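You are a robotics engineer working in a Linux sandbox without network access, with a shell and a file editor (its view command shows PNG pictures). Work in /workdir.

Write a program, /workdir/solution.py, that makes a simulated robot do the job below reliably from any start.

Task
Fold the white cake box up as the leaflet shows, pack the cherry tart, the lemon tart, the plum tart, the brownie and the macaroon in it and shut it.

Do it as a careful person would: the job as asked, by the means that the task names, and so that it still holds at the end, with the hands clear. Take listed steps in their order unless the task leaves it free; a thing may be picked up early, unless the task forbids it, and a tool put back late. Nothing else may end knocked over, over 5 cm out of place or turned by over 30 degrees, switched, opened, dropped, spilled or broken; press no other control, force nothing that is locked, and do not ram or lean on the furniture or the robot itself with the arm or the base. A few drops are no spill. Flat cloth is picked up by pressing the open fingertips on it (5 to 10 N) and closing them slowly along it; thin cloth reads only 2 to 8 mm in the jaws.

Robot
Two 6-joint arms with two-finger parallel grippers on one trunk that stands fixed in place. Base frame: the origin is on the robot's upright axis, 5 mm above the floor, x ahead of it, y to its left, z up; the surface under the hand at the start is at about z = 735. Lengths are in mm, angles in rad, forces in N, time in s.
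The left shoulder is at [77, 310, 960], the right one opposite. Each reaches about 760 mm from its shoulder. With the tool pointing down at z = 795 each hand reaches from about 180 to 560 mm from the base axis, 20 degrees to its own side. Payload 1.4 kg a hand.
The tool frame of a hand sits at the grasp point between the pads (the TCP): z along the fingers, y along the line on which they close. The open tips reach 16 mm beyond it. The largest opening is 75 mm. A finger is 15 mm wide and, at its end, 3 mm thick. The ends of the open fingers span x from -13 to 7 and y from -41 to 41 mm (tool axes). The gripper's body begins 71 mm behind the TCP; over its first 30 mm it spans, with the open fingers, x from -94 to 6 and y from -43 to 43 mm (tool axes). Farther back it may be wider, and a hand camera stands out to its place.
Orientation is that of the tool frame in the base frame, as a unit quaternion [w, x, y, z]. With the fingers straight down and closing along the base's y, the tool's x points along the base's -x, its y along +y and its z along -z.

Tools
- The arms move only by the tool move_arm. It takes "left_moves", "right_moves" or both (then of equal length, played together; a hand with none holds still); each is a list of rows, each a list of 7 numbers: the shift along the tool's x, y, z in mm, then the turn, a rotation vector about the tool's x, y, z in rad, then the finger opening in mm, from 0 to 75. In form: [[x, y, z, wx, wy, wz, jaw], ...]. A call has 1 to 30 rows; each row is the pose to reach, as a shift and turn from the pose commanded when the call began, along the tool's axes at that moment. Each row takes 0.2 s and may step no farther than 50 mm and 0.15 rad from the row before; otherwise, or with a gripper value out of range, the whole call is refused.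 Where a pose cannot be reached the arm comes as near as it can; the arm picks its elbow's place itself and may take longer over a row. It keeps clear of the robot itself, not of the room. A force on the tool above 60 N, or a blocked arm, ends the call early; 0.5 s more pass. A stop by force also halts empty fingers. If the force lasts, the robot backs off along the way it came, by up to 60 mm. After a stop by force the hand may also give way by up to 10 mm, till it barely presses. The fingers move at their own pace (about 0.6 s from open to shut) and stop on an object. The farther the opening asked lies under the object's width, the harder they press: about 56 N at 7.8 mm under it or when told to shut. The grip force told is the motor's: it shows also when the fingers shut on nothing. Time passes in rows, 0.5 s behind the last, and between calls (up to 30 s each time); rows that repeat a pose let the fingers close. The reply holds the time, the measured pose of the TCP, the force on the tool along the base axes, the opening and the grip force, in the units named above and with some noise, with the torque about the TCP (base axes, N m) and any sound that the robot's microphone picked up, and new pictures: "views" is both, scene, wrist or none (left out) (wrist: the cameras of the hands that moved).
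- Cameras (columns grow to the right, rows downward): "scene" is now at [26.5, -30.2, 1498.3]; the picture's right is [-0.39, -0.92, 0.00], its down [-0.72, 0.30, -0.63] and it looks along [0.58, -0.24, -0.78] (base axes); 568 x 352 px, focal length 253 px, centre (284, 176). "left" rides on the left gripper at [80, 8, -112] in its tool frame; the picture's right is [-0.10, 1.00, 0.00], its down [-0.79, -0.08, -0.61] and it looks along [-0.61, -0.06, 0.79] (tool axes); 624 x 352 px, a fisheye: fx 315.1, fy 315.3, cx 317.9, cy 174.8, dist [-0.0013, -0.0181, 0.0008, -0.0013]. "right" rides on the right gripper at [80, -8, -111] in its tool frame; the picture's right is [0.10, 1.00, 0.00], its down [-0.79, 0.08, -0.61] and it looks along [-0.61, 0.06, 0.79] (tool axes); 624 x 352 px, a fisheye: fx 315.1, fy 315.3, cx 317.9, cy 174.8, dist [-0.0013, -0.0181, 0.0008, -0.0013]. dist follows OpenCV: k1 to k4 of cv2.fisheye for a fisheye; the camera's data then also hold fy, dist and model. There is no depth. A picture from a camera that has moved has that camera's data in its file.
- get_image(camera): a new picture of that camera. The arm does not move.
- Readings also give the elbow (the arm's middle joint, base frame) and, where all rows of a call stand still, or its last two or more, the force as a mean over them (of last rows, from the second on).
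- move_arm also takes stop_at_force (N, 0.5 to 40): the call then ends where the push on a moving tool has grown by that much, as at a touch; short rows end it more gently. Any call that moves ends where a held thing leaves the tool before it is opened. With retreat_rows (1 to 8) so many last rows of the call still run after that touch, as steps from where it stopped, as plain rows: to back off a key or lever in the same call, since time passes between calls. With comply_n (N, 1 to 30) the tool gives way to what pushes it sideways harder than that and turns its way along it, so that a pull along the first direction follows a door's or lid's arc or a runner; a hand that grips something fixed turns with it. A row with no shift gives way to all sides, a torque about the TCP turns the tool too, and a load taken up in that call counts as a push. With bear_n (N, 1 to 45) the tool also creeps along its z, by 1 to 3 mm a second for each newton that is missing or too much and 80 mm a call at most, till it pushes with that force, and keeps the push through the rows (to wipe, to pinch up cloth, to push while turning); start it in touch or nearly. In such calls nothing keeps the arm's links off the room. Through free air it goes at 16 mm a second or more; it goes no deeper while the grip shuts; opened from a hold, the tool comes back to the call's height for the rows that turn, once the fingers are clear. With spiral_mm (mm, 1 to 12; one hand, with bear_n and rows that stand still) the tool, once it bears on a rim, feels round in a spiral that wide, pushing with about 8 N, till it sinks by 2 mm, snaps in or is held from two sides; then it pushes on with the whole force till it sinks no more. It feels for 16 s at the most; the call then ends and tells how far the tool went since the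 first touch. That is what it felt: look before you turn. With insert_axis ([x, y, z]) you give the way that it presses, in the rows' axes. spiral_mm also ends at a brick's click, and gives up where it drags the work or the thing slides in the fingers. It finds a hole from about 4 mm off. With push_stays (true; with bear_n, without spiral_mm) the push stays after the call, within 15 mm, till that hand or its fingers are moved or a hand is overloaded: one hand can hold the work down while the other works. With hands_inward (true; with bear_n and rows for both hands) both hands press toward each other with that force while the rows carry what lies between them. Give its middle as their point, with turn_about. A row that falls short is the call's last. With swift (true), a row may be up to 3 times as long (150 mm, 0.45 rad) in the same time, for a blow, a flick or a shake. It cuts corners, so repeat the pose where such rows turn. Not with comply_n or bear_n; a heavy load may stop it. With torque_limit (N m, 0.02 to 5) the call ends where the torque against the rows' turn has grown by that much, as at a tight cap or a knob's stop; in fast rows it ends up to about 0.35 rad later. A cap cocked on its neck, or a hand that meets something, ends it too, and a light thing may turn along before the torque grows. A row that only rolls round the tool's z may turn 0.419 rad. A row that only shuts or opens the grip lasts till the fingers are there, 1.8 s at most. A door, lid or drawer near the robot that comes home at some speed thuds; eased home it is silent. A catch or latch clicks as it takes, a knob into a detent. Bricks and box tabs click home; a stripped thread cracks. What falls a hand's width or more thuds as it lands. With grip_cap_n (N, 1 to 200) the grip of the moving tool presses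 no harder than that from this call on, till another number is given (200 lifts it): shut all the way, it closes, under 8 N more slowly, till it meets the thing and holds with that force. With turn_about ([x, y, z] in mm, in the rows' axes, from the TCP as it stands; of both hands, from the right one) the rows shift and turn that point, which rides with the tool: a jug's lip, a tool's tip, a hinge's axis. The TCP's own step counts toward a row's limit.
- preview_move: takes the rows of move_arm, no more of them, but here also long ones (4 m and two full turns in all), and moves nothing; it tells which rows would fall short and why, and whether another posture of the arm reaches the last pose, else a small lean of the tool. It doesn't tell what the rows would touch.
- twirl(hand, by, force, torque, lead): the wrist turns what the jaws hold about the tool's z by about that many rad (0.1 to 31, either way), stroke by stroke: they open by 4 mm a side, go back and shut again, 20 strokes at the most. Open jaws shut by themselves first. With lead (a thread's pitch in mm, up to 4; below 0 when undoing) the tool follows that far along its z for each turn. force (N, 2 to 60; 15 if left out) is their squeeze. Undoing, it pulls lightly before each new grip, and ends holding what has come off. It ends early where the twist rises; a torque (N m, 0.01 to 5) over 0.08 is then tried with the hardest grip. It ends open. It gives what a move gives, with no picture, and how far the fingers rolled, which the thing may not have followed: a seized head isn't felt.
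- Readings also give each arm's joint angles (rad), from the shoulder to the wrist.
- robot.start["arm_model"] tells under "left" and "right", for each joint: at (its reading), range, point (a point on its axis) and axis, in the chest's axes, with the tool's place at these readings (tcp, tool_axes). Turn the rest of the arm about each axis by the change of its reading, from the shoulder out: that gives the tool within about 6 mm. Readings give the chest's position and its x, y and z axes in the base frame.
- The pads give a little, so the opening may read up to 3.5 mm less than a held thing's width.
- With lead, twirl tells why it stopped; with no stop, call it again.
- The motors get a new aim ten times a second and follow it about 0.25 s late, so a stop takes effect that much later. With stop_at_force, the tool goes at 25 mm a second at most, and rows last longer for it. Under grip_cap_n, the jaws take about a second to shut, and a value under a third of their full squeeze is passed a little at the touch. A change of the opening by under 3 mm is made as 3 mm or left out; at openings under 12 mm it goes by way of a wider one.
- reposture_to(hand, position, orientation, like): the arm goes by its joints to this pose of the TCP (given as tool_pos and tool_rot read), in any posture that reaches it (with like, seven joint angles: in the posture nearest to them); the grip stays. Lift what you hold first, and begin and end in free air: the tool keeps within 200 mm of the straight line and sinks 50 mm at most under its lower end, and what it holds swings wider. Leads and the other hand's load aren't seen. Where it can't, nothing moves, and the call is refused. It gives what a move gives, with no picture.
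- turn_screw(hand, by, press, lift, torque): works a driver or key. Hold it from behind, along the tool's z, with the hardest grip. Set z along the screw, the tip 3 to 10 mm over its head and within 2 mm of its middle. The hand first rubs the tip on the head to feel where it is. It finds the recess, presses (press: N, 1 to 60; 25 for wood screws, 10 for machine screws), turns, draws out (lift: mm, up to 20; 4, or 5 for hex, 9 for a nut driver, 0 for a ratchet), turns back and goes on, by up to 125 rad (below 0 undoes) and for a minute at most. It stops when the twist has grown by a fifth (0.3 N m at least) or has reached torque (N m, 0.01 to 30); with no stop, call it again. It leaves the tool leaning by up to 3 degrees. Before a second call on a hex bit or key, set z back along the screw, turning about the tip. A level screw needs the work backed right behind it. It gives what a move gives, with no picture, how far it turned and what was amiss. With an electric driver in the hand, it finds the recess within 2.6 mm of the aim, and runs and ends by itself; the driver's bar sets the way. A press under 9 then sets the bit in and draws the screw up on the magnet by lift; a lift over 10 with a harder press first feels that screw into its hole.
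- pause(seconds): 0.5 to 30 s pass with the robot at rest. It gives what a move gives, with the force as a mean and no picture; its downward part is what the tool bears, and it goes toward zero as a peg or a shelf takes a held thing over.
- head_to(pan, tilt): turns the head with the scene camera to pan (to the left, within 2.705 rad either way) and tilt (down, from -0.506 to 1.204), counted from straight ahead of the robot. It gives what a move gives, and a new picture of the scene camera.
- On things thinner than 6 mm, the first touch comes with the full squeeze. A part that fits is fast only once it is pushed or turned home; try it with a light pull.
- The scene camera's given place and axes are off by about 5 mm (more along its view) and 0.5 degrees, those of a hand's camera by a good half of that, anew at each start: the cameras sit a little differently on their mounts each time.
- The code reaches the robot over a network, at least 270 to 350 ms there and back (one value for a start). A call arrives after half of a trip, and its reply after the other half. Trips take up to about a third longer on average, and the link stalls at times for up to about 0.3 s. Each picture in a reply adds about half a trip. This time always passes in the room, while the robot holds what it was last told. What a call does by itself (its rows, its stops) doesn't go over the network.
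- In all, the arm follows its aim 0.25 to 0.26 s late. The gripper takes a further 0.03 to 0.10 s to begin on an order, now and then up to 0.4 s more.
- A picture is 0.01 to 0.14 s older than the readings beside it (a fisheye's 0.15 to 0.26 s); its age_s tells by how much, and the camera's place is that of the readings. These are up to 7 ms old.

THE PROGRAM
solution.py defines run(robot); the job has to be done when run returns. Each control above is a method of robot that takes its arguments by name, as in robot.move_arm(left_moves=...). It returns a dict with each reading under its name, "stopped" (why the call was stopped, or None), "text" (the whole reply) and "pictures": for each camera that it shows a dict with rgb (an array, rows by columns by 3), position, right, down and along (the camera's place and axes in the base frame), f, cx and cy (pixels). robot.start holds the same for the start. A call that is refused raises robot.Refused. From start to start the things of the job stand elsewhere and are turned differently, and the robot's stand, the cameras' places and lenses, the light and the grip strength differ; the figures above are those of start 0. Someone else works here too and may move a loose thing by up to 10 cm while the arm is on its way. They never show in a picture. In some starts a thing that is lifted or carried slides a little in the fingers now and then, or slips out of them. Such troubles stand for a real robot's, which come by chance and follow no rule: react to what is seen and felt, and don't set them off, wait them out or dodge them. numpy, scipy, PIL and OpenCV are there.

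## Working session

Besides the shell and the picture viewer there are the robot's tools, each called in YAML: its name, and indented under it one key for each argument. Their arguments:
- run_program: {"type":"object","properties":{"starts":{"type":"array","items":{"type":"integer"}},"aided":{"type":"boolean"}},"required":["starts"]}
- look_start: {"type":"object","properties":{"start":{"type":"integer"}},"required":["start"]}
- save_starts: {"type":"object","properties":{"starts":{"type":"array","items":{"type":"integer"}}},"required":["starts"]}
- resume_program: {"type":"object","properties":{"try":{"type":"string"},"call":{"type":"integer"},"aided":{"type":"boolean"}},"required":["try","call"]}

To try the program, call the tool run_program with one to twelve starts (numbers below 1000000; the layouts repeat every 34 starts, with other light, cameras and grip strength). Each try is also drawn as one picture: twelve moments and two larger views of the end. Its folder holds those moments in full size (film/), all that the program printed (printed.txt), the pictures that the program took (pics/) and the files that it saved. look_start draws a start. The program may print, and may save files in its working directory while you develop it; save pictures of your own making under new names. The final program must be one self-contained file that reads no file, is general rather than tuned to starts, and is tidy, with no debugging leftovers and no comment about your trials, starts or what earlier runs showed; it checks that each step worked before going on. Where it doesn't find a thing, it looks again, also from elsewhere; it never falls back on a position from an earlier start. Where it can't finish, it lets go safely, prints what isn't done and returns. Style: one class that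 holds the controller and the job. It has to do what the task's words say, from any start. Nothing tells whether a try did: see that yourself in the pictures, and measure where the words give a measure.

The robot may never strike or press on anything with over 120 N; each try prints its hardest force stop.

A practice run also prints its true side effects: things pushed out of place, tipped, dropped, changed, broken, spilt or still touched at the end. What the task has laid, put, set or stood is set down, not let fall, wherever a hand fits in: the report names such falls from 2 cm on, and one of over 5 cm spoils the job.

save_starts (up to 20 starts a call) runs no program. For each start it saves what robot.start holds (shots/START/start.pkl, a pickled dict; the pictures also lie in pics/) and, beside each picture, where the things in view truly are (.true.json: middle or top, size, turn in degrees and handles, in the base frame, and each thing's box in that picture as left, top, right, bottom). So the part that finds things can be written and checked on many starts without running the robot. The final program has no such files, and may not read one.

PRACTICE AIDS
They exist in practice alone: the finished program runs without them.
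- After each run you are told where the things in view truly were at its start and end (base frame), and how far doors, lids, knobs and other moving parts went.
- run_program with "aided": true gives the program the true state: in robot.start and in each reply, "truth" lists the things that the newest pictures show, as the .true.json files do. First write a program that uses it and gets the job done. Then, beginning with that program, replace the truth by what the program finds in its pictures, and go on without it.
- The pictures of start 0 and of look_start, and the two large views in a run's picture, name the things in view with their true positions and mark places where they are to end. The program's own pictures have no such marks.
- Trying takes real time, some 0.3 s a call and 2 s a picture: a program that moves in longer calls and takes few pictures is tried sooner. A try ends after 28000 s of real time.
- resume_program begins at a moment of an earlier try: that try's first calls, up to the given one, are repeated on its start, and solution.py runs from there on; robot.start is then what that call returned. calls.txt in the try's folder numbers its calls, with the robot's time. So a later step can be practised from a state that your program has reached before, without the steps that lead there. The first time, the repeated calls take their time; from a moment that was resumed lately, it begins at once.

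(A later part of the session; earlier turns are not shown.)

```bash
cd /workdir && cat dev/p1_arm.py
```

```text
class CakeBoxPacker:
    def __init__(self, robot):
        self.robot = robot
        self.reading = dict(robot.start)
        self.chest = np.array([0, 0, robot.start['chest position'][2]])
        self.mount = {hand: np.zeros(3) for hand in HANDS}
        self.x = np.zeros(35 + len(NAMES))
        offsets = [.015, .025, .025, .035, .035, .05]
        self.P = np.diag(np.r_[[300, 300, 12, .001, .001, 2], offsets, SLACK_SD, offsets, SLACK_SD,
                               [5, 5, 7, .009, .009, .009], [.01] * (len(NAMES) - 1)] ** 2)
        self.x[2] = 742.
        self.aim, self.goal = {}, {}
        for hand in HANDS:
            self.aim[hand], self.goal[hand] = self.joints(hand), Way(self.tool(hand), 75.)
        self.rims = self.rim_points()
        self.skin = self.skin_points()
        self.hulls = [ConvexHull(part).equations for part in [FINGER] + BODY]
        self.scenery = {}

    # ------------------------------------------------------------------ kinematics

    def forward(self, hand, q):
        """The tool's pose at these joint angles, the Jacobian, and a point on each joint's axis."""
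        R, t = np.eye(3), self.chest
        points, axes = np.empty((6, 3)), np.empty((6, 3))
        for i in range(6):
            points[i], axes[i] = R @ AXIS_POINTS[i] + t, R @ AXES[i]
            R = R @ rotation(AXES[i] * q[i])
            t = points[i] - R @ AXIS_POINTS[i]
        mirror = MIRROR[hand]
        tool = mirror @ pose(R, t) @ TOOL @ mirror
        points, axes = apply(mirror, points), apply(mirror, axes) * mirror[1, 1]
        return tool, np.vstack([np.cross(axes, tool[:3, 3] - points).T, axes.T]), points

    def solve(self, hand, target, leeway=0.):
        """The joint readings that truly put the tool at the target; None if there are none."""
        M = MIRROR[hand] @ nudged(target, -self.x[SLACK[hand]]) @ MIRROR[hand] @ inverse(TOOL)
        wrist = apply(M, AXIS_POINTS[5]) - self.chest - AXIS_POINTS[0]
        swing = np.arctan2(wrist[1], wrist[0])
        R = rotation(-swing * UP) @ M[:3, :3]
        pitch, bend, roll = np.arctan2(R[0, 1], R[2, 1]), np.arccos(np.clip(R[1, 1], -1, 1)), np.arctan2(R[1, 0], -R[1, 2])
        pitch = (pitch + np.pi / 2) % (2 * np.pi) - np.pi / 2
        out, up = np.hypot(*wrist[:2]) - 20 - 74 * np.sin(pitch), wrist[2] - 74 * np.cos(pitch)
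        upper, fore, kink = 264., np.hypot(60, 245), np.arctan2(60, 245)
        cosine = (out ** 2 + up ** 2 - upper ** 2 - fore ** 2) / (2 * upper * fore)
        if abs(cosine) > 1:
            return None
        elbow = np.arccos(cosine)
        shoulder = np.arctan2(out, up) - np.arctan2(fore * np.sin(elbow), upper + fore * cosine)
        q = np.array([swing, shoulder, elbow + kink, pitch - shoulder - elbow - kink, bend, roll]) - self.x[OFFSETS[hand]]
        return q if np.all((q > SPAN[0] - leeway) & (q < SPAN[1] + leeway)) else None

    def joints(self, hand):
        return np.delete(self.reading[hand + '_joint angles'], 2)

    def read_tool(self, hand):
        return pose(self.forward(hand, self.joints(hand))[0][:3, :3], self.reading[hand + '_tool_pos'])

    def tool(self, hand, x=None):
        """Where the tool truly is, as far as the filter knows."""
        x = self.x if x is None else x
        q = self.joints(hand)
        bent = gap(self.forward(hand, q)[0], self.forward(hand, q + x[OFFSETS[hand]])[0])
        return nudged(nudged(self.read_tool(hand), bent), x[SLACK[hand]])

    # ------------------------------------------------------------------ motion

    def call(self, name, **arguments):
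        before = {hand: self.read_tool(hand) for hand in HANDS}
        reply = getattr(self.robot, name)(**arguments)
        self.reading.update(reply)
        for hand in HANDS:
            moved = gap(before[hand], self.read_tool(hand))
            keep = np.exp(-np.linalg.norm(moved[:3]) / 200 - np.linalg.norm(moved[3:]))
            part = SLACK[hand]
            self.x[part] *= keep
            self.P[part] *= keep
            self.P[:, part] *= keep
            self.P[part, part] += np.diag((1 - keep ** 2) * SLACK_SD ** 2)
        return reply

    def rows(self, hand, ways, speed):
        """Waypoints cut into steps of one row each."""
        rows, here = [], self.goal[hand]
        for way in ways:
            way = way._replace(jaw=here.jaw if way.jaw is None else way.jaw)
            twist, stride = gap(here.pose, way.pose), .2 * (way.speed or speed)
            count = int(np.ceil(max(np.linalg.norm(twist[:3]) / min(stride, 40), np.abs(way.push - here.push)[:3].max() / 8,
                                    np.linalg.norm(twist[3:]) / min(.12, stride / 120), 1)))
            rows += [Way(nudged(here.pose, twist * share), way.jaw, here.push + (way.push - here.push) * share)
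                     for share in np.arange(1, count + 1) / count]
            here = way
        return rows

    def sprung(self, hand, q, push):
        """The command under which the soft joints rest at q and exert the push."""
        return q + push @ self.forward(hand, q)[1] / STIFFNESS if push.any() else q

    def aims(self, hand, rows):
        """The joint angles to command for the rows, each joint led by its friction."""
        aims, at, lead = [], self.joints(hand), 0.
        for row in rows:
            q = self.solve(hand, row.pose, leeway=.1)
            if q is None:
                raise Trouble(f'the {hand} arm cannot reach a pose')
            want = np.clip((q - at) / .003, -1, 1)
            lead = np.where(np.abs(want) > .1, want, .6 * lead)
            at = np.clip(at, q + (lead - 1) * JOINT_LAG, q + (lead + 1) * JOINT_LAG)
            aims.append(self.sprung(hand, q, row.push) + lead * JOINT_LAG)
        return np.clip(aims, SPAN[0] + .004, SPAN[1] - .004)

    def move(self, speed=200., hold=0, views=None, grip=None, **ways):
        """Takes one or both hands through their waypoints, and holds the last for some rows."""
        rows = {hand: self.rows(hand, way, speed) for hand, way in ways.items()}
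        count = max(map(len, rows.values())) + hold
        rows = {hand: own + own[-1:] * (count - len(own)) for hand, own in rows.items()}
        aims = {hand: np.vstack([self.aim[hand], self.aims(hand, own)]) for hand, own in rows.items()}
        poses = {hand: [self.forward(hand, q)[0] for q in own] for hand, own in aims.items()}
        places = [0.]
        for k in range(count):
            size = np.max([np.linalg.norm(gap(own[k], own[k + 1]).reshape(2, 3), axis=1) / [48, .144] for own in poses.values()])
            places += list(np.linspace(k, k + 1, int(size) + 2)[1:])
        for first in range(1, len(places), 30):
            part = places[first:first + 30]
            arguments = {'views': views} if views and part[-1] == count else {}
            if grip:
                arguments['grip_cap_n'] = grip
            sent = {hand: np.transpose([np.interp(part, range(count + 1), own) for own in aims[hand].T]) for hand in rows}
            for hand in rows:
                back = inverse(self.forward(hand, self.aim[hand])[0])
                moves = [back @ self.forward(hand, q)[0] for q in sent[hand]]
                arguments[hand + '_moves'] = [[*map(float, M[:3, 3]), *map(float, rotvec(M[:3, :3])),
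                                               float(rows[hand][int(np.ceil(place)) - 1].jaw)] for M, place in zip(moves, part)]
            reply = self.call('move_arm', **arguments)
            for hand in rows:
                self.aim[hand], self.goal[hand] = sent[hand][-1], rows[hand][int(np.ceil(part[-1])) - 1]
            if reply['stopped'] or 'out of reach' in reply['text']:
                for hand in rows:
                    self.aim[hand], self.goal[hand] = self.joints(hand), Way(self.tool(hand), self.goal[hand].jaw)
                raise Trouble(f"a move ended early ({reply['stopped'] or 'out of reach'})")
        return reply

    # ------------------------------------------------------------------ keeping clear

    @staticmethod
    def skin_points():
        """Points all over the flat blank, for each panel."""
        skin = {}
        for name, (_, _, _, outline) in PANELS.items():
            low, high = np.min(outline, 0) + .5, np.max(outline, 0) - .5
            grid = np.stack(np.meshgrid(*(np.linspace(a, b, int((b - a) / 11) + 2) for a, b in zip(low, high))), -1)
            grid = grid.reshape(-1, 2)[inside(outline, grid.reshape(-1, 2))]
            skin[name] = np.c_[grid, np.full(len(grid), CARD / 2)]
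        return skin

    def box_points(self, x=None):
        box = self.box(x)
        return np.vstack([apply(box @ M, self.skin[name]) for name, M in self.panel_poses(x).items()])

    def arm_points(self, hand, q=None):
        """Points that fill a hand, and points along its arm's links."""
        tool, _, joints = self.forward(hand, (self.joints(hand) if q is None else q) + self.x[OFFSETS[hand]])
        parts = np.vstack(self.hand_parts(self.goal[hand].jaw))
        return apply(tool, parts), np.linspace(joints[1:4], joints[2:5], 6).reshape(-1, 3)

    def clearance(self, hand, way, points, other=None):
        """How far a hand and its arm stay from the points, the trunk and the other arm (at a waypoint, if given)."""
        q = self.solve(hand, way.pose, leeway=.1)
        if q is None:
            return -1000.
        local = apply(inverse(way.pose), points)
        local = local[np.abs(local - [0, 0, -87]).max(1) < 170]
        finger = np.c_[local[:, 0], np.abs(local[:, 1]) - way.jaw / 2, local[:, 2]]
        room = [(own @ hull[:, :3].T + hull[:, 3]).max(1).min(initial=60)
                for own, hull in zip([finger] + [local] * len(BODY), self.hulls)]
        parts, links = self.arm_points(hand, q)
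        high = points[points[:, 2] > links[:, 2].min() - 110]
        room.append(cdist(links, high).min(initial=110) - 50)
        other_parts, other_links = self.arm_points(OTHER[hand], other and self.solve(OTHER[hand], other.pose, leeway=.1))
        room += [cdist(links, other_links).min() - 120, cdist(links, other_parts).min() - 80,
                 cdist(parts, other_links).min() - 80, cdist(parts, other_parts).min() - 50]
        parts = self.arm_points(hand, self.sprung(hand, q, way.push))[0]
        room.append(np.maximum(parts[:, 0] - 178, np.minimum(parts[:, 2] - self.chest[2] + 50, parts[:, 0] - 110)).min())
        return min(room)

    def ease(self, hand, way):
        """How far a waypoint lies inside the arm's reach, roughly in mm."""
        q = self.solve(hand, way.pose)
        if q is None:
            return -1000.
        both = np.array([q, self.sprung(hand, q, way.push)])
        return 300 * (np.minimum(both - SPAN[0], SPAN[1] - both) - [.03, .03, .12, .03, .08, .03]).min()

    def room(self, hand, ways, points, other=None):
        """The least clearance and ease along some waypoints."""
        least = min(self.ease(hand, way) for way in ways)
        return least if least < 0 else min(least, *(self.clearance(hand, way, points, other) for way in ways))

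    def obstacles(self, box=True):
        points = np.vstack([np.zeros((0, 3)), *self.scenery.values(), *([self.box_points()] if box else [])])
        return points[points[:, 2] > self.x[2] + 6]

    def lifted(self, hand, M, height):
        """The pose raised, and drawn in towards the shoulder as far as its reach needs."""
        inward = unit((apply(MIRROR[hand], AXIS_POINTS[0]) - M[:3, 3]) * [1, 1, 0])
        for shift in (0, 1, -1, 2, -2, 3, 4, 6):
            raised = pose(p=height * (UP + shift * inward / 8)) @ M
            if not height or self.ease(hand, Way(raised)) > 0:
                return raised
        return None

    def route(self, hand, target, jaw):
        """Waypoints up, across and down to the target that keep as clear of everything as can be."""
        here, points, routes = self.goal[hand], self.obstacles(), []
        for level in self.x[2] + np.array([45, 90, 140, 200, 260, 320]):
            ends = [self.lifted(hand, M, max(0., level - M[2, 3])) for M in (here.pose, target)]
            a, b = (None if M is None else self.solve(hand, M, leeway=.1) for M in ends)
            if a is None or b is None:
                continue
            across = [Way(nudged(self.forward(hand, q + self.x[OFFSETS[hand]])[0], self.x[SLACK[hand]]), jaw)
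                      for q in np.linspace(a, b, int(np.abs(b - a).max() / .08) + 2)]
            lowest = min(apply(way.pose, np.vstack(self.hand_parts(jaw)))[:, 2].min() for way in across) - self.x[2]
            room = min(lowest, *(self.clearance(hand, way, points) for way in across))
            routes.append((room, [Way(ends[0], here.jaw), *across[1:], Way(target, jaw, speed=120)]))
            if room > 18:
                break
        room, ways = max(routes, key=lambda route: route[0], default=(-1, None))
        if room < 0:
            raise Trouble(f'there is no clear way for the {hand} hand')
        return ways

    def travel(self, hand, target, jaw=None, **options):
        jaw = self.goal[hand].jaw if jaw is None else jaw
        return self.move(**{hand: self.route(hand, target, jaw)}, **options)

    @staticmethod
    def downward(hand, point, roll=0., lean=0.):
        """Axes of a hand over a point: its camera turned by roll from the shoulder's side, its fingers leaning away."""
        out = unit((point - apply(MIRROR[hand], AXIS_POINTS[0])) * [1, 1, 0])
        across = np.cross(UP, out)
        return about(across, -lean) @ about(UP, roll) @ np.array([-out, across, -UP]).T

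    def vantage(self, hand, point, distance, rolls=(0, 40, -40, 80, -80)):
        """A clear pose from which the hand's camera sees the point, just above the fingertips."""
        points = self.obstacles()
        for lean in (0, 15, -15, 30, 45):
            for roll in rolls:
                R = self.downward(hand, point, roll, lean)
                M = pose(R, point - R @ ([80, 0, -112] + distance * unit([-.45, 0, 1])))
                if self.room(hand, [Way(M, 75.)], points) > 12:
                    return M
        raise Trouble(f'the {hand} camera cannot be brought to look at a place')
```

```bash
cd /workdir && cat dev/p2_see.py dev/p3_fold.py
```

```text
    # ------------------------------------------------------------------ the box's model

    def box(self, x=None):
        return nudged(np.eye(4), np.r_[(self.x if x is None else x)[:5], 0]) @ pose(
            rotation(UP * (self.x if x is None else x)[5]))

    def angle(self, name):
        return self.x[CREASE[name]]

    def panel_poses(self, x=None):
        """Each panel's pose in the box frame."""
        x = self.x if x is None else x
        poses = {'floor': np.eye(4)}
        for name in NAMES[1:]:
            parent, point, away, _ = PANELS[name]
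            point = np.array([*point, CARD / 2])
            R = rotation(np.array([away[1], -away[0], 0]) * np.radians(x[CREASE[name]]))
            poses[name] = poses[parent] @ pose(R, point - R @ point)
        return poses

    @staticmethod
    def carried(name):
        """Indices of a panel and of all that hang on it."""
        return [NAMES.index(name)] + [i for other in NAMES if PANELS[other][0] == name
                                      for i in CakeBoxPacker.carried(other)]

    @staticmethod
    def rim_points():
        """Points along the blank's cut edges: panel index, u, v and the outward normal."""
        rows = []
        for index, name in enumerate(NAMES):
            for outline in SLOTS if name == 'floor' else [PANELS[name][3]]:
                outline = np.array(outline, float)
                for a, b in zip(outline, np.roll(outline, -1, 0)):
                    count = int(np.linalg.norm(b - a) / 4 + .1)
                    if count:
                        normal = unit([b[1] - a[1], a[0] - b[0]])
                        points = a + np.outer((np.arange(count) + .5) / count, b - a)
                        joined = np.any([inside(PANELS[other][3], points + .5 * normal)
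                                         for other in NAMES if other != name], 0)
                        rows += [(index, *point, *normal) for point in points[~joined]]
        return np.array(rows)

    def visible_rims(self, eye, x):
        """The rim points that an eye sees, all in the box frame: panel index, point, normal, tangent."""
        poses = np.array(list(self.panel_poses(x).values()))
        index = self.rims[:, 0].astype(int)
        eyes = np.array([apply(inverse(M), eye) for M in poses])
        flat = np.c_[self.rims[:, 1:3], np.where(eyes[index, 2] > CARD / 2, CARD, 0.)]
        points = np.einsum('nij,nj->ni', poses[index, :3, :3], flat) + poses[index, :3, 3]
        normals = np.einsum('nij,nj->ni', poses[index, :3, :2], self.rims[:, 3:5])
        seen = np.abs(eyes[index, 2] - CARD / 2) > .08 * np.linalg.norm(points - eye, axis=1)
        for i, name in enumerate(NAMES):
            local = apply(inverse(poses[i]), points)
            t = (eyes[i, 2] - CARD / 2) / (eyes[i, 2] - local[:, 2] + 1e-9)
            behind = np.flatnonzero((t > 0) & (t < .99) & (index != i) & seen)
            hits = eyes[i] + t[behind, None] * (local[behind] - eyes[i])
            seen[behind[inside(PANELS[name][3], hits)]] = False
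        return index[seen], points[seen], normals[seen], np.cross(poses[index, :3, 2], normals)[seen]

    # ------------------------------------------------------------------ seeing

    def camera(self, name, picture, x=None):
        """A camera's true pose."""
        x = self.x if x is None else x
        axes = np.transpose([picture['right'], picture['down'], picture['along']])
        told = pose(Rotation.from_matrix(axes).as_matrix(), picture['position'])
        if name == 'scene':
            return nudged(told, x[SLACK[name]])
        return self.tool(name, x) @ pose(p=self.mount[name]) @ inverse(self.read_tool(name)) @ told

    @staticmethod
    def hand_parts(jaw):
        """Convex parts of a hand, in its tool frame."""
        return [(FINGER + [0, jaw / 2, 0]) * [1, s, 1] for s in (1, -1)] + BODY

    def hidden(self, name, picture):
        """The pixels that the robot itself covers."""
        mask = np.zeros(picture['rgb'].shape[:2], np.uint8)
        to_camera = inverse(self.camera(name, picture))
        for hand in HANDS:
            parts = self.hand_parts(self.reading[hand + '_gripper_width'])
            parts = [apply(self.tool(hand), part) for part in (parts[:3] if hand == name else parts)]
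            if hand != name:
                points = self.forward(hand, self.joints(hand))[2]
                ball = corners((-36, -36, -36), (36, 36, 36))
                parts += [np.vstack([a + ball, b + ball]) for a, b in zip(points[:-1], points[1:])]
            for part in parts:
                part = apply(to_camera, part)
                share = np.linspace(0, 1, 4)[:, None, None, None]
                part = (part[:, None] * share + part[None] * (1 - share)).reshape(-1, 3)
                part = part[part[:, 2] > 20]
                if len(part) > 2:
                    pixels = np.clip(project(picture, part), -3000, 3000).astype(np.int32)
                    cv2.fillConvexPoly(mask, cv2.convexHull(pixels), 1)
        grow = 5 if name == 'scene' else 11
        return cv2.dilate(mask, np.ones((grow, grow), np.uint8)).astype(np.float32)

    @staticmethod
    def whiteness(picture):
        rgb = picture['rgb'].astype(np.float32)
        return np.log(cv2.GaussianBlur((rgb.min(2) + rgb.mean(2)) / 2, (0, 0), .7) + 60)

    def view_of_rims(self, name, picture, mask, x):
        """The rim points in a picture: panel index, base-frame point, pixel, outward pixel normal, weight."""
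        camera, box = self.camera(name, picture, x), self.box(x)
        index, points, normals, tangents = self.visible_rims(apply(inverse(box), camera[:3, 3]), x)
        to_camera = inverse(camera) @ box
        local = apply(to_camera, points)
        pixels = project(picture, local)
        along = project(picture, apply(to_camera, points + tangents)) - pixels
        across = unit(np.c_[along[:, 1], -along[:, 0]])
        across *= np.sign(((project(picture, apply(to_camera, points + normals)) - pixels) * across).sum(1))[:, None]
        keep = np.all((pixels > 3) & (pixels < np.array(mask.shape[::-1]) - 4), 1) & (unit(local)[:, 2] > .5)
        keep[keep] = mask[pixels[keep, 1].astype(int), pixels[keep, 0].astype(int)] == 0
        weight = np.minimum(1, np.linalg.norm(along, axis=1) * 4 / 3)
        return index[keep], apply(box, points[keep]), pixels[keep], across[keep], weight[keep]

    @staticmethod
    def edges_near(white, mask, pixels, across, reach):
        """For each pixel the way to the nearest good drop from card to background, and its strength."""
        steps = np.arange(-reach - 2, reach + 3.)
        line = pixels[:, None] + steps[None, :, None] * across[:, None]
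        aside = 1.5 * np.c_[-across[:, 1], across[:, 0]][:, None]
        profile = (sample(white, line) + sample(white, line + aside) + sample(white, line - aside)) / 3
        drop = (profile[:, :-2] - profile[:, 2:]) * (sample(mask, line)[:, 1:-1] == 0)
        peak = (drop[:, 1:-1] >= drop[:, :-2]) & (drop[:, 1:-1] > drop[:, 2:])
        merit = peak * np.minimum(drop[:, 1:-1], .2) * (1 - .5 * (steps[2:-2] / reach) ** 2)
        best, row = merit.argmax(1), np.arange(len(pixels))
        a, b, c = drop[row, best], drop[row, best + 1], drop[row, best + 2]
        way = steps[2:-2][best] + np.clip(.5 * (a - c) / (a - 2 * b + c - 1e-9), -.5, .5)
        return way, np.clip((b - .04) / .08, 0, 1) * (merit.max(1) > 0)

    def edge_jacobian(self, name, picture, x, index, points, pixels, across):
        """How far each rim pixel moves along its normal for each part of the state."""
        camera, box = self.camera(name, picture, x), self.box(x)
        to_camera = inverse(camera)
        slope = np.stack([((project(picture, apply(to_camera, points + .1 * e)) - pixels) * across).sum(1) * 10
                          for e in np.eye(3)], 1)
        J = np.zeros((len(points), len(x)))
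        J[:, BOX] = np.c_[slope, np.cross(points - box[:3, 3], slope)]
        centre = camera[:3, 3] if name == 'scene' else self.tool(name, x)[:3, 3]
        J[:, SLACK[name]] = -np.c_[slope, np.cross(points - centre, slope)]
        if name != 'scene':
            J[:, OFFSETS[name]] = J[:, SLACK[name]] @ self.forward(name, self.joints(name))[1]
        for crease, M in list(self.panel_poses(x).items())[1:]:
            _, point, away, _ = PANELS[crease]
            axis, point = (box @ M)[:3, :3] @ [away[1], -away[0], 0], apply(box @ M, [*point, CARD / 2])
            swing = (np.cross(axis, points - point) * slope).sum(1) * np.pi / 180
            J[:, CREASE[crease]] = swing * np.isin(index, self.carried(crease))
        return J

    def fit(self, views, x, reaches):
        """Fits the state to the card's edges in the views, starting from x.

        Returns the state, its covariance, and for each panel the weight of its rim that was found and in view.
        """
        prior = np.linalg.inv(self.P)
        tally = np.zeros((2, len(NAMES)))
        for reach in reaches:
            parts = []
            for name, picture, white, mask in views:
                index, points, pixels, across, weight = self.view_of_rims(name, picture, mask, x)
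                if len(index):
                    near = max(2, reach // 3) if name == 'scene' else reach
                    way, strength = self.edges_near(white, mask, pixels, across, near)
                    J = self.edge_jacobian(name, picture, x, index, points, pixels, across)
                    parts.append((J, way, strength, weight, index, np.full(len(way), near)))
            if not parts:
                return self.x, self.P, tally
            J, way, strength, weight, index, near = (np.concatenate(part) for part in zip(*parts))
            step = np.zeros(len(x))
            for share in (1, 1 / 2, 1 / 3, 1 / 4, 1 / 4):
                w = strength * weight / (1 + ((way - J @ step) / (share * near + .3)) ** 2) ** 2 / np.maximum(2, near / 2) ** 2
                information = J.T @ (J * w[:, None]) + prior
                step = np.linalg.solve(information, J.T @ (w * way) - prior @ (x - self.x))
            x = x + step
        found = (strength > .2) & (np.abs(way - J @ step) < 1.5)
        tally = np.array([np.bincount(index, weight * found, len(NAMES)), np.bincount(index, weight, len(NAMES))])
        return x, np.linalg.inv(information), tally

    def views(self, pictures):
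        return [(name, picture, self.whiteness(picture), self.hidden(name, picture))
                for name, picture in pictures.items()]

    def loosen(self, shift=0., turn=0., **creases):
        """Tells the filter that the box may have slid, or that creases are near new angles: name=(angle, spread)."""
        self.P[[0, 1, 5], [0, 1, 5]] += np.array([shift, shift, np.radians(turn)]) ** 2
        for name, (angle, spread) in creases.items():
            i = CREASE[name]
            self.P[i] = self.P[:, i] = 0
            self.x[i], self.P[i, i] = angle, spread ** 2

    @staticmethod
    def apex_near(picture, pixel):
        """The end of the dark finger that points up towards this pixel, and its contrast."""
        left, top = np.round(pixel).astype(int) - 18
        grey = cv2.resize(picture['rgb'][top:top + 42, left:left + 37].astype(np.float32).mean(2), None,
                          fx=4, fy=4, interpolation=cv2.INTER_CUBIC)
        dark, light = np.percentile(grey[-12:], 8), np.percentile(grey[:72], 20)
        count, labels = cv2.connectedComponents((grey < (dark + light) / 2).astype(np.uint8))
        rows, columns = np.nonzero(labels == np.bincount(labels[-1], labels[-1] > 0, count).argmax())
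        end = [columns[rows <= rows.min() + 8].mean() + .5, rows.min()]
        return np.array([left, top]) + np.array(end) / 4 - .5, (light - dark) * (rows.min() > 0)

    def find_fingertips(self, hand, picture):
        """Learns where the camera sits against the fingertips, from a picture of them over the white card."""
        self.mount[hand] = np.zeros(3)
        to_camera = inverse(self.camera(hand, picture)) @ self.tool(hand)
        tips = np.array([[6.5, s * (self.reading[hand + '_gripper_width'] / 2 + 1.25), 16] for s in (1, -1)])
        pixels = project(picture, apply(to_camera, tips))
        seen, contrast = zip(*(self.apex_near(picture, pixel) for pixel in pixels))
        J = np.stack([(project(picture, apply(to_camera, tips - e)) - pixels).ravel() for e in np.eye(3)], 1)
        off = (seen - pixels).ravel()
        mount = np.linalg.solve(J.T @ J + .04 * np.eye(3), J.T @ off)
        good = min(contrast) > 50 and np.abs(J @ mount - off).max() < 1.5 and np.abs(mount).max() < 7
        self.mount[hand] = mount * good
        return good

    # ------------------------------------------------------------------ bending a flap against a braced finger

    def crease(self, name, along=0.):
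        """A frame on the underside of a panel's crease: x along it, y away from the parent, z up from the parent."""
        parent, point, away, _ = PANELS[name]
        R = np.array([[away[1], -away[0], 0], [*away, 0], UP]).T
        return self.box() @ self.panel_poses()[parent] @ pose(R, [*point, 0]) @ pose(p=[along, 0, 0])

    @staticmethod
    def astride(frame, stance, inset, tilt, jaw, height=0., press=0.):
        """The inner fingertip on the card inside a crease, the outer one beyond it and raised by the tilt."""
        R = about([1, 0, 0], tilt) @ about([0, 1, 0], -stance.flip * stance.pitch)
        foot = np.array([0, -inset - 2.5, CARD + height + .1 * abs(stance.pitch)])
        M = frame @ pose(R, foot) @ pose(np.diag([-stance.flip, stance.flip, -1.]), [0, jaw / 2 + 2.5, 0]) @ pose(p=-TIP)
        force = -press * frame[:3, 2]
        return Way(M, jaw, np.r_[force, np.cross(apply(frame, foot) - M[:3, 3], force)])

    def profile(self, name):
        """Length and angle of a flap out to the corner that a finger takes; how far out and up the flap reaches."""
        poses = self.panel_poses()
        to_crease = inverse(self.crease(name)) @ self.box()
        chain = {'top': ('top', 'inner'), 'front': ('front', 'top', 'inner')}.get(name, (name,))
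        ends = [apply(to_crease @ poses[part], [*(np.add(PANELS[part][1], LENGTH[part] * np.array(PANELS[part][2]))), CARD / 2])
                for part in chain]
        y, z = ends[min(1, len(ends) - 1)][1:] - [0, CARD / 2]
        return np.hypot(y, z), np.degrees(np.arctan2(z, y)), max(0., *(end[1] for end in ends)), max(end[2] for end in ends)

    @staticmethod
    def stroke(length, inset, start, target):
        """Tilts, jaw openings and flap angles of a stroke.

        The hand first rolls the flap up without sliding on its edge; if the flap is then steep enough
        to slide, the jaws close on to the target.
        """
        def edge(angle, tilt):
            """The opening at which the outer finger touches the flap, and how far up the finger its edge lies."""
            ends = np.array([[0, 0, -CARD / 2], [0, length, -CARD / 2]]) @ about([1, 0, 0], angle).T
            root, end = (ends + [0, inset + 2.5, -CARD / 2]) @ about([1, 0, 0], tilt)
            at_tip = root[1] + (end[1] - root[1]) * np.clip(-root[2] / (end[2] - root[2] + 1e-9), 0, 1)
            return max(end[1], at_tip if angle > 90 else 0) - 2.5, end[2]

        first = -np.degrees(np.arctan2(CARD, length + inset + 6)) if start < FLAT else 0.
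        path, angle = [], start
        for tilt in np.linspace(first, TILT, 9):
            while angle < min(target, 88 + tilt) and edge(angle + .5, tilt)[1] <= edge(start, first)[1]:
                angle += .5
            path.append((tilt, edge(angle, tilt)[0], angle))
        if angle > TILT + 42:
            path += [(TILT, edge(step, TILT)[0], step) for step in np.linspace(angle, target, int(abs(target - angle) / 9) + 2)[1:]]
        return path

    def stroke_plan(self, name, stance, target):
        """The path of the flap's next stroke, the height to come from, and the maker of its waypoints."""
        length, start, extent, height = self.profile(name)
        inset = min(36., 68 - extent)
        path = self.stroke(length, inset, max(0., start), target + start - self.angle(name))
        return path, height + 14, partial(self.astride, self.crease(name, stance.along), stance, inset)

    def balance(self, hand, at, tilt):
        """Rolls the pressing hand till both fingertips bear on what is under them."""
        step, last = 1.8, 0
        for _ in range(6):
            force, moment = self.reading[hand + '_ft_force'][2], 1000 * np.array(self.reading[hand + '_moment'])
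            axis = unit(gap(at(0, 75.).pose, at(10, 75.).pose)[3:])
            off = moment @ axis / (75 * max(force, 10)) + .07
            step /= 2 if off * last < 0 else 1
            if abs(off) < .2 or step < .4:
                break
            tilt, last = tilt + step * np.clip(off, -.6, .6), off
            self.move(**{hand: [at(tilt, 75., press=PRESS)]}, hold=1)
        return tilt

    def bend(self, name, stance, target):
        """One stroke on a flap. Returns the angle that it should have reached."""
        hand = stance.hand
        path, high, at = self.stroke_plan(name, stance, target)
        if np.linalg.norm(gap(self.goal[hand].pose, at(0, 75., high).pose) * [1, 1, .3, 100, 100, 100]) > 25:
            self.survey(self.travel(hand, at(0, 75., high + 15).pose, 75., hold=2, views='wrist'))
            path, high, at = self.stroke_plan(name, stance, target)
        tilt = 1.3 * path[0][0]
        ways = [at(tilt, 75., high), at(tilt, 75., 5), at(tilt, 75., -1)._replace(speed=30), at(tilt, 75., press=PRESS)]
        ways = [way._replace(speed=way.speed or 100) for way in ways]
        if tilt:
            self.move(**{hand: ways}, hold=1)
            tilt, ways = self.balance(hand, at, tilt), []
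        roll = [at(step, jaw, press=PRESS)._replace(jaw=jaw - 9 * (angle < path[-1][2] - 5 or angle < TILT + 42))
                for step, jaw, angle in [(tilt, *path[0][1:])] * 4 + path[1:]]
        for i in range(len(roll) - 2, -1, -1):
            roll[i] = roll[i]._replace(jaw=max(roll[i].jaw, roll[-1].jaw))
        done = path[-1][2] > TILT + 42
        self.bent = self.move(**{hand: ways + roll}, speed=45, hold=8 if done else 1, grip=13, views=self.debug_views)
        jaw = self.reading[hand + '_gripper_width']
        away = [at(TILT, jaw + 15, press=PRESS), at(TILT / 2, 65., press=PRESS / 2), at(0, 75., press=8), at(0, 75., 3)]
        reply = self.move(**{hand: away + [at(0, 75., self.profile(name)[0] + 45 * (name == 'front') + 20)]},
                          speed=90, hold=2, grip=200, views='wrist')
        reached = path[-1][2] - path[0][2] + self.angle(name)
        self.loosen(3, 1.5, **{name: (max(self.angle(name), SET * (reached - FLEX)), 8)})
        self.survey(reply)
        return reached

    # ------------------------------------------------------------------ the ears

    def ear_plan(self, name, stance):
        """Headings and jaw openings that sweep an ear in about a braced finger, and the maker of the waypoints."""
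        signs = np.sign([*PANELS[name][1], 1])
        foot, path = EAR_SWEEPS[-stance.flip * signs[0] * signs[1]]

        def at(heading, *arguments):
            out = about(UP, heading)[:, 0] * signs
            frame = self.box() @ pose(np.array([np.cross(out, UP), out, UP]).T, np.array([*foot, 0]) * signs)
            return self.astride(frame, stance, -2.5, 6, *arguments)

        return path, at

    def fold_ear(self, name, stance):
        hand = stance.hand
        path, at = self.ear_plan(name, stance)
        self.survey(self.travel(hand, at(*path[0], 62).pose, 75., hold=2, views='wrist'))
        sweep = np.transpose([np.interp(np.arange(0, 6.1, .34), range(7), part) for part in np.transpose(path)])
        ways = [at(*path[0], 5)._replace(speed=100), at(*path[0], -1)._replace(speed=30), at(*path[0], 0, 14)]
        self.bent = self.move(**{hand: ways + [at(*step, 0, 14) for step in [*sweep, path[-1]]]}, speed=70, hold=4, grip=9,
                              views=self.debug_views)
        away = [at(94, 45., 0, 14), at(75, 70., 0, 8), at(70, 75., 3), at(70, 75., 70)]
        reply = self.move(**{hand: away}, speed=90, hold=2, grip=200, views='wrist')
        self.loosen(10, 7, **{name: (58, 8)})
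        self.survey(reply)
```

```bash
cd /workdir && cat dev/dbg.py dev/exp.py dev/mk.sh dev/fake.py; tail -60 runs/028_start5/solution.py | cut -c1-220
```

```text
import pickle, time
from PIL import Image
np.set_printoptions(precision=1,suppress=True,linewidth=220)
TN={'right front ear':'fearR','left front ear':'fearL','right back ear':'bearR','left back ear':'bearL','right side':'sideR','left side':'sideL','front wall':'front','wall top':'top','inner wall':'inner','back wall':'back','lid':'lid','lid flap':'flap','right lid wing':'wingR','left lid wing':'wingL'}
class Dev(CakeBoxPacker):
    def __init__(s,robot):
        s.log=[]; s.truth={}; s.tt={}; s.n=0; s.ncall=0; s.tag=''
        super().__init__(robot); s.resumed=False
        if 'STATE' in globals():
            import base64,zlib; st=pickle.loads(zlib.decompress(base64.b64decode(STATE))); s.__dict__.update(st); s.goal={h:Way(*g) for h,g in s.goal.items()}; s.resumed=True; s.reading.update(robot.start if not FAKE(s) else {})
        s.note(robot.start if not(s.resumed and FAKE(s)) else {}); s.log.append(('start',robot.start,None))
    debug_views='wrist'
    def survey(s,r):
        if not FAKE(s): sync(s,r)
    def state(s):
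        import copy; d={k:copy.deepcopy(v) for k,v in s.__dict__.items() if k not in('robot','bent','log','rims','skin','hulls','goal','reading','resumed')}
        d['goal']={h:tuple(g) for h,g in s.goal.items()}; d['reading']={k:v for k,v in s.reading.items() if k not in('pictures','truth','text')}; return d
    def note(s,r):
        for t in r.get('truth',[]):
            n=t['name'].replace('white cake box ',''); n=TN.get(n,n); s.truth[n]=t; s.tt[n]=s.ncall
    def call(s,name,**a):
        pre=s.state(); r=super().call(name,**a); s.ncall+=1; s.note(r)
        s.log.append((name,r,dict(pre=pre,n=s.ncall,x=s.x.copy(),P=s.P.astype(np.float32) if r.get('pictures') else None,tag=s.tag,args=a,mount=dict(s.mount))))
        for l in r['text'].split('\n'):
            if ('sound' in l or 'reach' in l or 'heard' in l or 'click' in l) : print('  !!',s.ncall,l[:150])
        if r['stopped']: print('  !! stopped',s.ncall,r['stopped'])
        return r
    def tangles(s,fresh=True):
        return ' '.join(f"{n}={s.truth[n]['now']:.0f}" for n in NAMES[1:] if n in s.truth and (s.tt[n]==s.ncall or not fresh) and abs(s.truth[n]['now'])>=.5)
    def tbox(s):
        b=s.truth.get('white cake box'); return f"box{[int(v) for v in b['centre']]} y{b['yaw']:.0f} t{b['tilt']}"
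    def truth_init(s):
        b=s.truth['white cake box']; s.x[:3]=np.array(b['centre'])-[0,0,1.5]; s.x[5]=np.radians(b['yaw'])
        s.P[[0,1,2,5],[0,1,2,5]]=np.array([.5,.5,.5,.005])**2
    def truth_angles(s,sd=1):
        s.loosen(**{n:(s.truth[n]['now'],sd) for n in NAMES[1:] if n in s.truth})
    def overlay(s,name,pic,x=None,k=2):
        x=s.x if x is None else x; mask=s.hidden(name,pic)
        im=cv2.resize(pic['rgb'],None,fx=k,fy=k,interpolation=cv2.INTER_CUBIC)
        cs,_=cv2.findContours(cv2.resize(mask.astype(np.uint8),None,fx=k,fy=k),cv2.RETR_LIST,cv2.CHAIN_APPROX_NONE); cv2.drawContours(im,cs,-1,(0,0,255),1)
        idx,P,uv,n,w=s.view_of_rims(name,pic,mask,x)
        if len(idx):
            way,st=s.edges_near(s.whiteness(pic),mask,uv,n,3)
            for p,g in zip(uv,(st>.2)&(abs(way)<1.5)): cv2.circle(im,tuple(int(v) for v in (p+.5)*k),1,(0,255,0) if g else (255,0,0),-1)
        return im
    def save(s):
        s.log.append(('end',{},dict(pre=s.state(),n=s.ncall+1))); pickle.dump(s.log,open('log.pkl','wb'))
    def inbox(s,h,tip=(0.5,0,16)):
        return apply(inverse(s.box())@s.tool(h),tip)
    def say(s,tag,h,tip=(0.5,0,16)):
        g=apply(inverse(s.box())@s.goal[h].pose,tip)
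        print(f"{s.ncall:3d} {tag}: goal",g,'is',s.inbox(h,tip),'F',s.box()[:3,:3].T@s.reading[h+'_ft_force'],s.tangles(),s.tbox() if s.tt.get('white cake box')==s.ncall else '')
    def see(s,r,reaches=(24,16,10,6,4,3),only=None):
        v=s.views({k:p for k,p in r['pictures'].items() if only is None or k in only})
        s.x,s.P,t=s.fit(v,s.x.copy(),reaches); (t[0].sum()<.85*t[1].sum() or not getattr(s,'quiet',0)) and print('   fit',t.sum(1),'box',s.x[:3],round(np.degrees(s.x[5]),1))
    def at(s,p,xdir,lean=(0,0),tip=(0.5,0,16)):
        """box-frame tip position; xdir: tool x heading (deg, box frame); lean: (u,v) degrees that the hand leans toward"""
        R=about(UP,xdir)@np.diag([1.,-1,-1]); R=rotation(np.radians([-lean[1],lean[0],0]))@R
        return s.box()@pose(R,np.array(p,float)-R@tip)
def run(robot):
    s=Dev(robot)
    try: exp(s)
    except Exception as e:
        import traceback; traceback.print_exc(file=__import__('sys').stdout)
    s.save()
PARK={h:pose(np.diag([-1.,1,-1]),[250,480*k,1000]) for h,k in (('left',1),('right',-1))}
def calib(s,h):
    for k,(d,rolls) in enumerate(((205,(0,40,-40,80,-80)),(260,(70,-70,40,-40)))):
        r=s.travel(h,s.vantage(h,s.box()[:3,3],d,rolls),75,hold=2,views='wrist')
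        if r['pictures'] and not k: print('tips',s.find_fingertips(h,r['pictures'][h]),s.mount[h])
        s.see(r)
def FAKE(s): return type(s.robot).__name__=='Fake'
def panel(s,name,**ang):
    x=s.x.copy()
    for k,v in ang.items(): x[CREASE[k]]=v
    return s.box()@s.panel_poses(x)[name]
def axes(s,heading,lean=(0,0)): return s.at((0,0,0),heading,lean)[:3,:3]
def against(R,point,normal,depth=14,force=0.):
    P=np.array([[x,y,-d] for d in (0,depth) for x in (-6-.97*d,6) for y in (-2.5-.2*d,2.5+.2*d)])@R.T
    tip=point-normal*(P@normal).min(); M=pose(R,tip-R@TIP); F=-force*normal
    return Way(M,0.,np.r_[F,np.cross(point-M[:3,3],F)])
def hold_way(s,uv,R,z=0,f=0): return against(R,apply(s.box(),[*uv,3+z]),UP,0,f)
def hold(s,h,uv,R,press=25):
    w=lambda z,f=0: hold_way(s,uv,R,z,f)
    r=s.travel(h,w(60).pose,0,hold=2,views='wrist'); s.see(r)
    s.move(**{h:[w(6),w(-1)._replace(speed=30),w(0,press)]},speed=100,hold=1)
    return lambda: s.move(**{h:[w(0,4),w(4),w(70)]},speed=120)
def choose(s,name,target=120,hands=HANDS):
    pts=s.obstacles(False); best=[]; isear='ear' in name
    for h in hands:
      for f in (1,-1):
        for al in ((0,) if name in('top','front') or isear else (-50,-25,0,25,50)):
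          for pitch in (0,12,-12,22):
            st=Stance(h,f,al,pitch)
            if isear:
                path,at=s.ear_plan(name,st); ways=[at(*path[0],55),at(*path[0],0,14),at(*path[3],0,14),at(*path[-1],0,14)]; sg=np.sign(PANELS[name][1]); p0=12*(f*sg[0]*sg[1]>0)
            else:
                path,high,at=s.stroke_plan(name,st,target); ways=[at(0,75,60),at(-4,75,press=PRESS),at(TILT,55,press=PRESS),at(TILT,18,press=PRESS)]; p0=0
            best.append((round(s.room(h,ways,pts)),abs(al)/20+abs(pitch-p0)/3,st))
    best.sort(key=lambda b:-min(b[0],25)+b[1]); print(name,'choice',best[0]); return best[0][2]
def angs(s,names=('front','top','inner','fearR','fearL','sideR','sideL')): return ' '.join(f"{n}={s.truth[n]['now']:.0f}" for n in names if n in s.truth)
def fold(s,name,target,want,st=None,tries=4):
    st=st or choose(s,name,target,('right',))
    for k in range(tries):
        n=s.ncall; a=s.bend(name,st,target); t={TN.get(x['name'].replace('white cake box ','')):x.get('now') for x in s.bent.get('truth',[])}
        print(f"{n}-{s.ncall} {name} plan {a:.0f} was {t.get(name)} w {s.bent[st.hand+'_gripper_width']} g {s.bent[st.hand+'_grasp_force']} -> {s.angle(name):.0f}",s.tbox())
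        if s.angle(name)>want: break
def sync(s,r=None):
    b=s.truth['white cake box']
    if s.tt['white cake box']==s.ncall and not FAKE(s):
        i=[0,1,5]; s.P[i]=0; s.P[:,i]=0; s.x[:2]=b['centre'][:2]; s.x[5]=np.radians(b['yaw']); s.P[i,i]=np.array([1,1,.008])**2
    s.truth_angles()
    if r: s.see(r)
def tipway(C,flip,pitch,finger,sz,lean,jaw,force=(0,0)):
    """the end of the inner (-1) or outer (1) finger's pad at (s,z); force (s,z) exerted"""
    R=about([1,0,0],-lean)@about([0,1,0],-flip*pitch); p=np.array([0,-sz[0],sz[1]])
    M=C@pose(R,p+about([1,0,0],-lean)[:,2]*.1*abs(pitch))@pose(np.diag([-flip,flip,-1.]),[0,-finger*jaw/2,0])@pose(p=-TIP)
    F=C[:3,:3]@[0,-force[0],force[1]]
    return Way(M,float(jaw),np.r_[F,np.cross(apply(C,p)-M[:3,3],F)])
def D(a): return np.array([-np.cos(np.radians(a)),np.sin(np.radians(a))])
def where(s,h,C,tag):
    w=s.reading[h+'_gripper_width']; M=inverse(C)@s.tool(h); a,b=sorted([apply(M,(0.5,k*w/2,16))[1:]*[-1,1] for k in(1,-1)],key=lambda p:p[0])
    print(f"{s.ncall} {tag}: out",a,'in',b,f"w {w:.1f} g {s.reading[h+'_grasp_force']:.1f} F",(C[:3,:3].T@s.reading[h+'_ft_force'])*[1,-1,1],s.tangles(),s.tbox())
def exp(s):
    s.truth_init(); Dev.quiet=True
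    s.travel('left',PARK['left'])
    calib(s,'right')
    for name in ('sideR','sideL'): fold(s,name,148,72)
    for name in ('fearR','fearL','bearR','bearL'):
        s.fold_ear(name,choose(s,name,hands=('right',))); print(s.ncall,angs(s,('sideR','sideL',name)),s.tbox())
    fold(s,'top',150,70); print(angs(s)); print('curled',s.ncall)
    fold(s,'front',92,20); print(angs(s))
    s.travel('right',PARK['right'])
    r=s.travel('left',s.vantage('left',apply(s.box(),[0,20,0]),205),75,hold=2,views='wrist'); sync(s)
    if r['pictures']: print('tips',s.find_fingertips('left',r['pictures']['left']),s.mount['left'])
    s.see(r)
    r=s.travel('left',s.vantage('left',apply(s.box(),[0,-90,0]),230,(70,-70,40,-40)),75,hold=2,views='wrist'); sync(s,r)
    s.travel('left',PARK['left'])
    R=axes(s,0,(10,20)); hold(s,'right',(10,45),R,25); print('held',s.ncall)
#!/bin/bash
# mk.sh [expfile] [run folder, call number to resume after]
cd /workdir; cat dev/p[0-9]*_*.py dev/dbg.py > dev/lib.py; cat dev/lib.py ${1:-dev/exp.py} > solution.py
if [ -n "$2" ]; then python3 - "$2" "$3" >> solution.py <<'P'
import sys,pickle,base64,zlib
L=pickle.load(open(sys.argv[1]+'/log.pkl','rb')); e=[e for _,_,e in L if e and e['n']==int(sys.argv[2])+1][0]
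print('STATE=%r'%base64.b64encode(zlib.compress(pickle.dumps(e['pre']))))
P
fi
python3 -c "import solution"
"""kinematic stand-in for the robot, to catch slips in the code before a real try"""
import sys,pickle,copy; sys.path.insert(0,'/workdir'); sys.path.insert(0,'/workdir/dev')
import numpy as np, json, os
import solution as S
class Fake:
    class Refused(Exception): pass
    fake=True
    def __init__(s,n):
        s.start=pickle.load(open(f'/workdir/shots/{n}/start.pkl','rb'))
        s.start['truth']=[t for c in('scene','left','right') for t in json.load(open(f'/workdir/shots/{n}/pics/000_{c}.true.json'))['things']]
        s.r={k:v for k,v in s.start.items() if k!='pictures'}; s.k=S.CakeBoxPacker(s); s.T={h:s.k.forward(h,s.k.aim[h])[0] for h in S.HANDS}; s.a=dict(s.k.aim); s.r['t']=0.
        if hasattr(S,'STATE'):
            import base64,zlib; st=pickle.loads(zlib.decompress(base64.b64decode(S.STATE))); s.r=dict(st['reading'],text='',stopped=None); s.T={h:s.k.forward(h,st['aim'][h])[0] for h in S.HANDS}; s.a=dict(st['aim'])
    def rep(s): return {**s.r,'pictures':{}}
    def move_arm(s,views=None,**kw):
        for h in S.HANDS:
            rows=kw.get(h+'_moves')
            if not rows: continue
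            assert len(rows)<=30; prev=np.eye(4); n=len(rows)
            for r in rows:
                M=S.pose(S.rotation(r[3:6]),r[:3]); g=S.gap(prev,M); prev=M
                assert np.linalg.norm(g[:3])<=50 and np.linalg.norm(g[3:])<=.15,g
                assert 0<=r[6]<=75
                S.SPAN+=[[-.06],[.06]]; q=s.k.solve(h,s.T[h]@M); S.SPAN-=[[-.06],[.06]]
                assert q is not None; s.a[h]=np.clip(s.a[h],q-S.JOINT_LAG,q+S.JOINT_LAG)
            s.T[h]=s.T[h]@M; s.r[h+'_joint angles']=np.insert(s.a[h],2,0).tolist(); s.r[h+'_tool_pos']=s.k.forward(h,s.a[h])[0][:3,3].tolist(); s.r[h+'_gripper_width']=r[6]
        s.r['t']+=n*.2+.9
        return s.rep()
    def __getattr__(s,n): return lambda **k: s.rep()
if __name__=='__main__':
    os.chdir('/tmp')
    for a in sys.argv[1:]:
        f=Fake(int(a)); S.run(f); print('== start',a,'time',round(f.r['t']))
        y=np.array([su*np.cos(np.radians(psi)),sv*np.sin(np.radians(psi)),0])
        return s.astride(s.box()@pose(np.array([np.cross(y,UP),y,UP]).T,[su*pu,sv*pv,0]),-kind*su*sv,-2.5,6,jaw,height,press,p0 if pitch is None else pitch)
    return at,path
def ear(s,h,name):
    pts=s.obstacles(False); opts=[]
    for kind in (1,-1):
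        for pitch in EARPATH[kind][1]+np.array([0,10,-10,20]):
            at,path=ear_ways(s,name,kind,pitch); opts.append((round(s.room(h,[at(*path[0],55),at(*path[0],0,14),at(*path[3],0,14),at(*path[-1],0,14)],pts)),kind,int(pitch)))
    opts.sort(key=lambda o:-min(o[0],20)+abs(o[2]-EARPATH[o[1]][1])/3); print(name,opts[:3]); _,kind,pitch=opts[0]
    at,path=ear_ways(s,name,kind,pitch)
    r=s.travel(h,at(*path[0],60).pose,75,hold=2,views='wrist',grip=200); s.see(r)
    s.move(**{h:[at(*path[0],5),at(*path[0],-1)._replace(speed=30),at(*path[0],0,14)]},speed=80,hold=1)
    r=s.move(**{h:[at(psi,jaw,0,14) for psi,jaw in np.transpose([np.interp(np.arange(0,6.1,.25),range(7),c) for c in np.transpose(path)])]},speed=60,hold=4,grip=8,views='wrist')
    print(s.ncall,name,'at',s.tangles(),s.tbox(),'w',s.reading[h+'_gripper_width'],'g',s.reading[h+'_grasp_force'],s.box()[:3,:3].T@s.reading[h+'_ft_force'])
    r=s.move(**{h:[at(94,45,0,14),at(75,70,0,8),at(70,75,3),at(70,75,60)]},speed=80,hold=2,grip=200,views='wrist'); s.truth_angles()
    if FAKE(s): s.loosen(**{name:(62,1)}); s.truth.setdefault(name,{})['now']=62; s.tt[name]=0
    s.loosen(2,1); s.see(r); print('   ->',s.tangles(),s.tbox())
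def choose(s,h,name,L,alongs,most=32,inset=28,press=24):
    pts=s.obstacles(False); best=[]
    for f in (1,-1):
        for al in alongs:
            C=s.crease(name,al); at=lambda *a,**k: s.astride(C,f,inset,*a,**k)
            best.append((s.room(h,[at(0,75,60),at(-5.5,75,press=press),at(25,55,press=press),at(most,30,press=press)],pts),f,al))
    best.sort(key=lambda b:-min(b[0],25)+abs(b[2])/20); print(name,'choice',best[:2]); return best[0][1:]
def sync(s,r=None):
    b=s.truth['white cake box']
    if s.tt['white cake box']==s.ncall and not FAKE(s):
        i=[0,1,5]; s.P[i]=0; s.P[:,i]=0; s.x[:2]=b['centre'][:2]; s.x[5]=np.radians(b['yaw']); s.P[i,i]=np.array([1,1,.008])**2
    s.truth_angles()
    if r: s.see(r)
def tipway(C,flip,pitch,finger,sz,lean,jaw,force=(0,0)):
    """the end of the inner (-1) or outer (1) finger's pad at (s,z); force (s,z) exerted"""
    R=about([1,0,0],-lean)@about([0,1,0],-flip*pitch); p=np.array([0,-sz[0],sz[1]])
    M=C@pose(R,p+about([1,0,0],-lean)[:,2]*.1*abs(pitch))@pose(np.diag([-flip,flip,-1.]),[0,-finger*jaw/2,0])@pose(p=-TIP)
    F=C[:3,:3]@[0,-force[0],force[1]]
    return Way(M,float(jaw),np.r_[F,np.cross(apply(C,p)-M[:3,3],F)])
def D(a): return np.array([-np.cos(np.radians(a)),np.sin(np.radians(a))])
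def where(s,h,C,tag):
    w=s.reading[h+'_gripper_width']; M=inverse(C)@s.tool(h); a,b=sorted([apply(M,(0.5,k*w/2,16))[1:]*[-1,1] for k in(1,-1)],key=lambda p:p[0])
    print(f"{s.ncall} {tag}: out",a,'in',b,f"w {w:.1f} g {s.reading[h+'_grasp_force']:.1f} F",(C[:3,:3].T@s.reading[h+'_ft_force'])*[1,-1,1],s.tangles(),s.tbox())
def exp(s):
    Dev.quiet=True; sync(s); h='left'; flip,pitch=-1,-8
    if s.ncall==107:
        s.move(right=[Way(pose(p=[0,0,40])@s.goal['right'].pose)]); R=axes(s,0,(10,20)); hold(s,'right',(10,45),R,25); print('held',s.ncall)
        C=s.crease('front',-10); w=lambda *a: tipway(C,flip,pitch,*a)
        r=s.travel(h,w(1,(-70,55),45,70).pose,70,hold=2,views='wrist'); sync(s,r); print('above',s.ncall)
    C=s.crease('front',-10); w=lambda *a: tipway(C,flip,pitch,*a)
    def go(tag,*ways,**k):
        r=s.move(left=list(ways),speed=k.pop('speed',40),hold=2,views='wrist',**k); where(s,h,C,tag)
    face=lambda a,r: np.array([0,1.5])+r*D(a)+1.5*D(a-90)
    go('near',w(1,(-42,22),45,70),w(1,(-26,14),45,70))
    for a,f in ((55,3),(72,5),(90,7),(90,10)): go(f'push {a} {f}',w(1,face(a,27),45,70,f*D(a+90)))
    go('close',w(1,face(90,27),45,42,(10,0)))
    go('roll 25',w(1,face(90,27),35,37,(10,-2)),w(1,face(90,27),25,33,(10,-4)))
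    go('roll 10',w(1,face(90,27),10,30,(10,-6)))
    go('down',w(1,face(90,17),0,26,(10,-6)))
    go('down',w(1,face(90,10),0,20,(10,-4)))
    go('squeeze',*[w(1,face(90,10),0,3,(10,-2))]*5,grip=25)
    go('open',w(1,face(90,10),0,35,(0,0)),w(1,(-8,12),0,35),w(1,(-8,80),0,35),grip=200)
STATE=b'eJztvQlYTV37P55mQ4lGISkajEklQ3ufIkmDRIZo7jRP6jTSpNLgpFmDECpDkSEa1N6ZMiSUEEoahWiQCg2/0773OeiZ3t7v9f9/3+v3e/f1nMdZZ6+99lrrXve6p8+9CuJMeuDGRlz+iXJ0Lpq7J80ucfQrv7edPY0qaWXhSJW0dPUhfuN0sXCmJv7hFp3biupCc6cmmiTKaVF8DYjm
```

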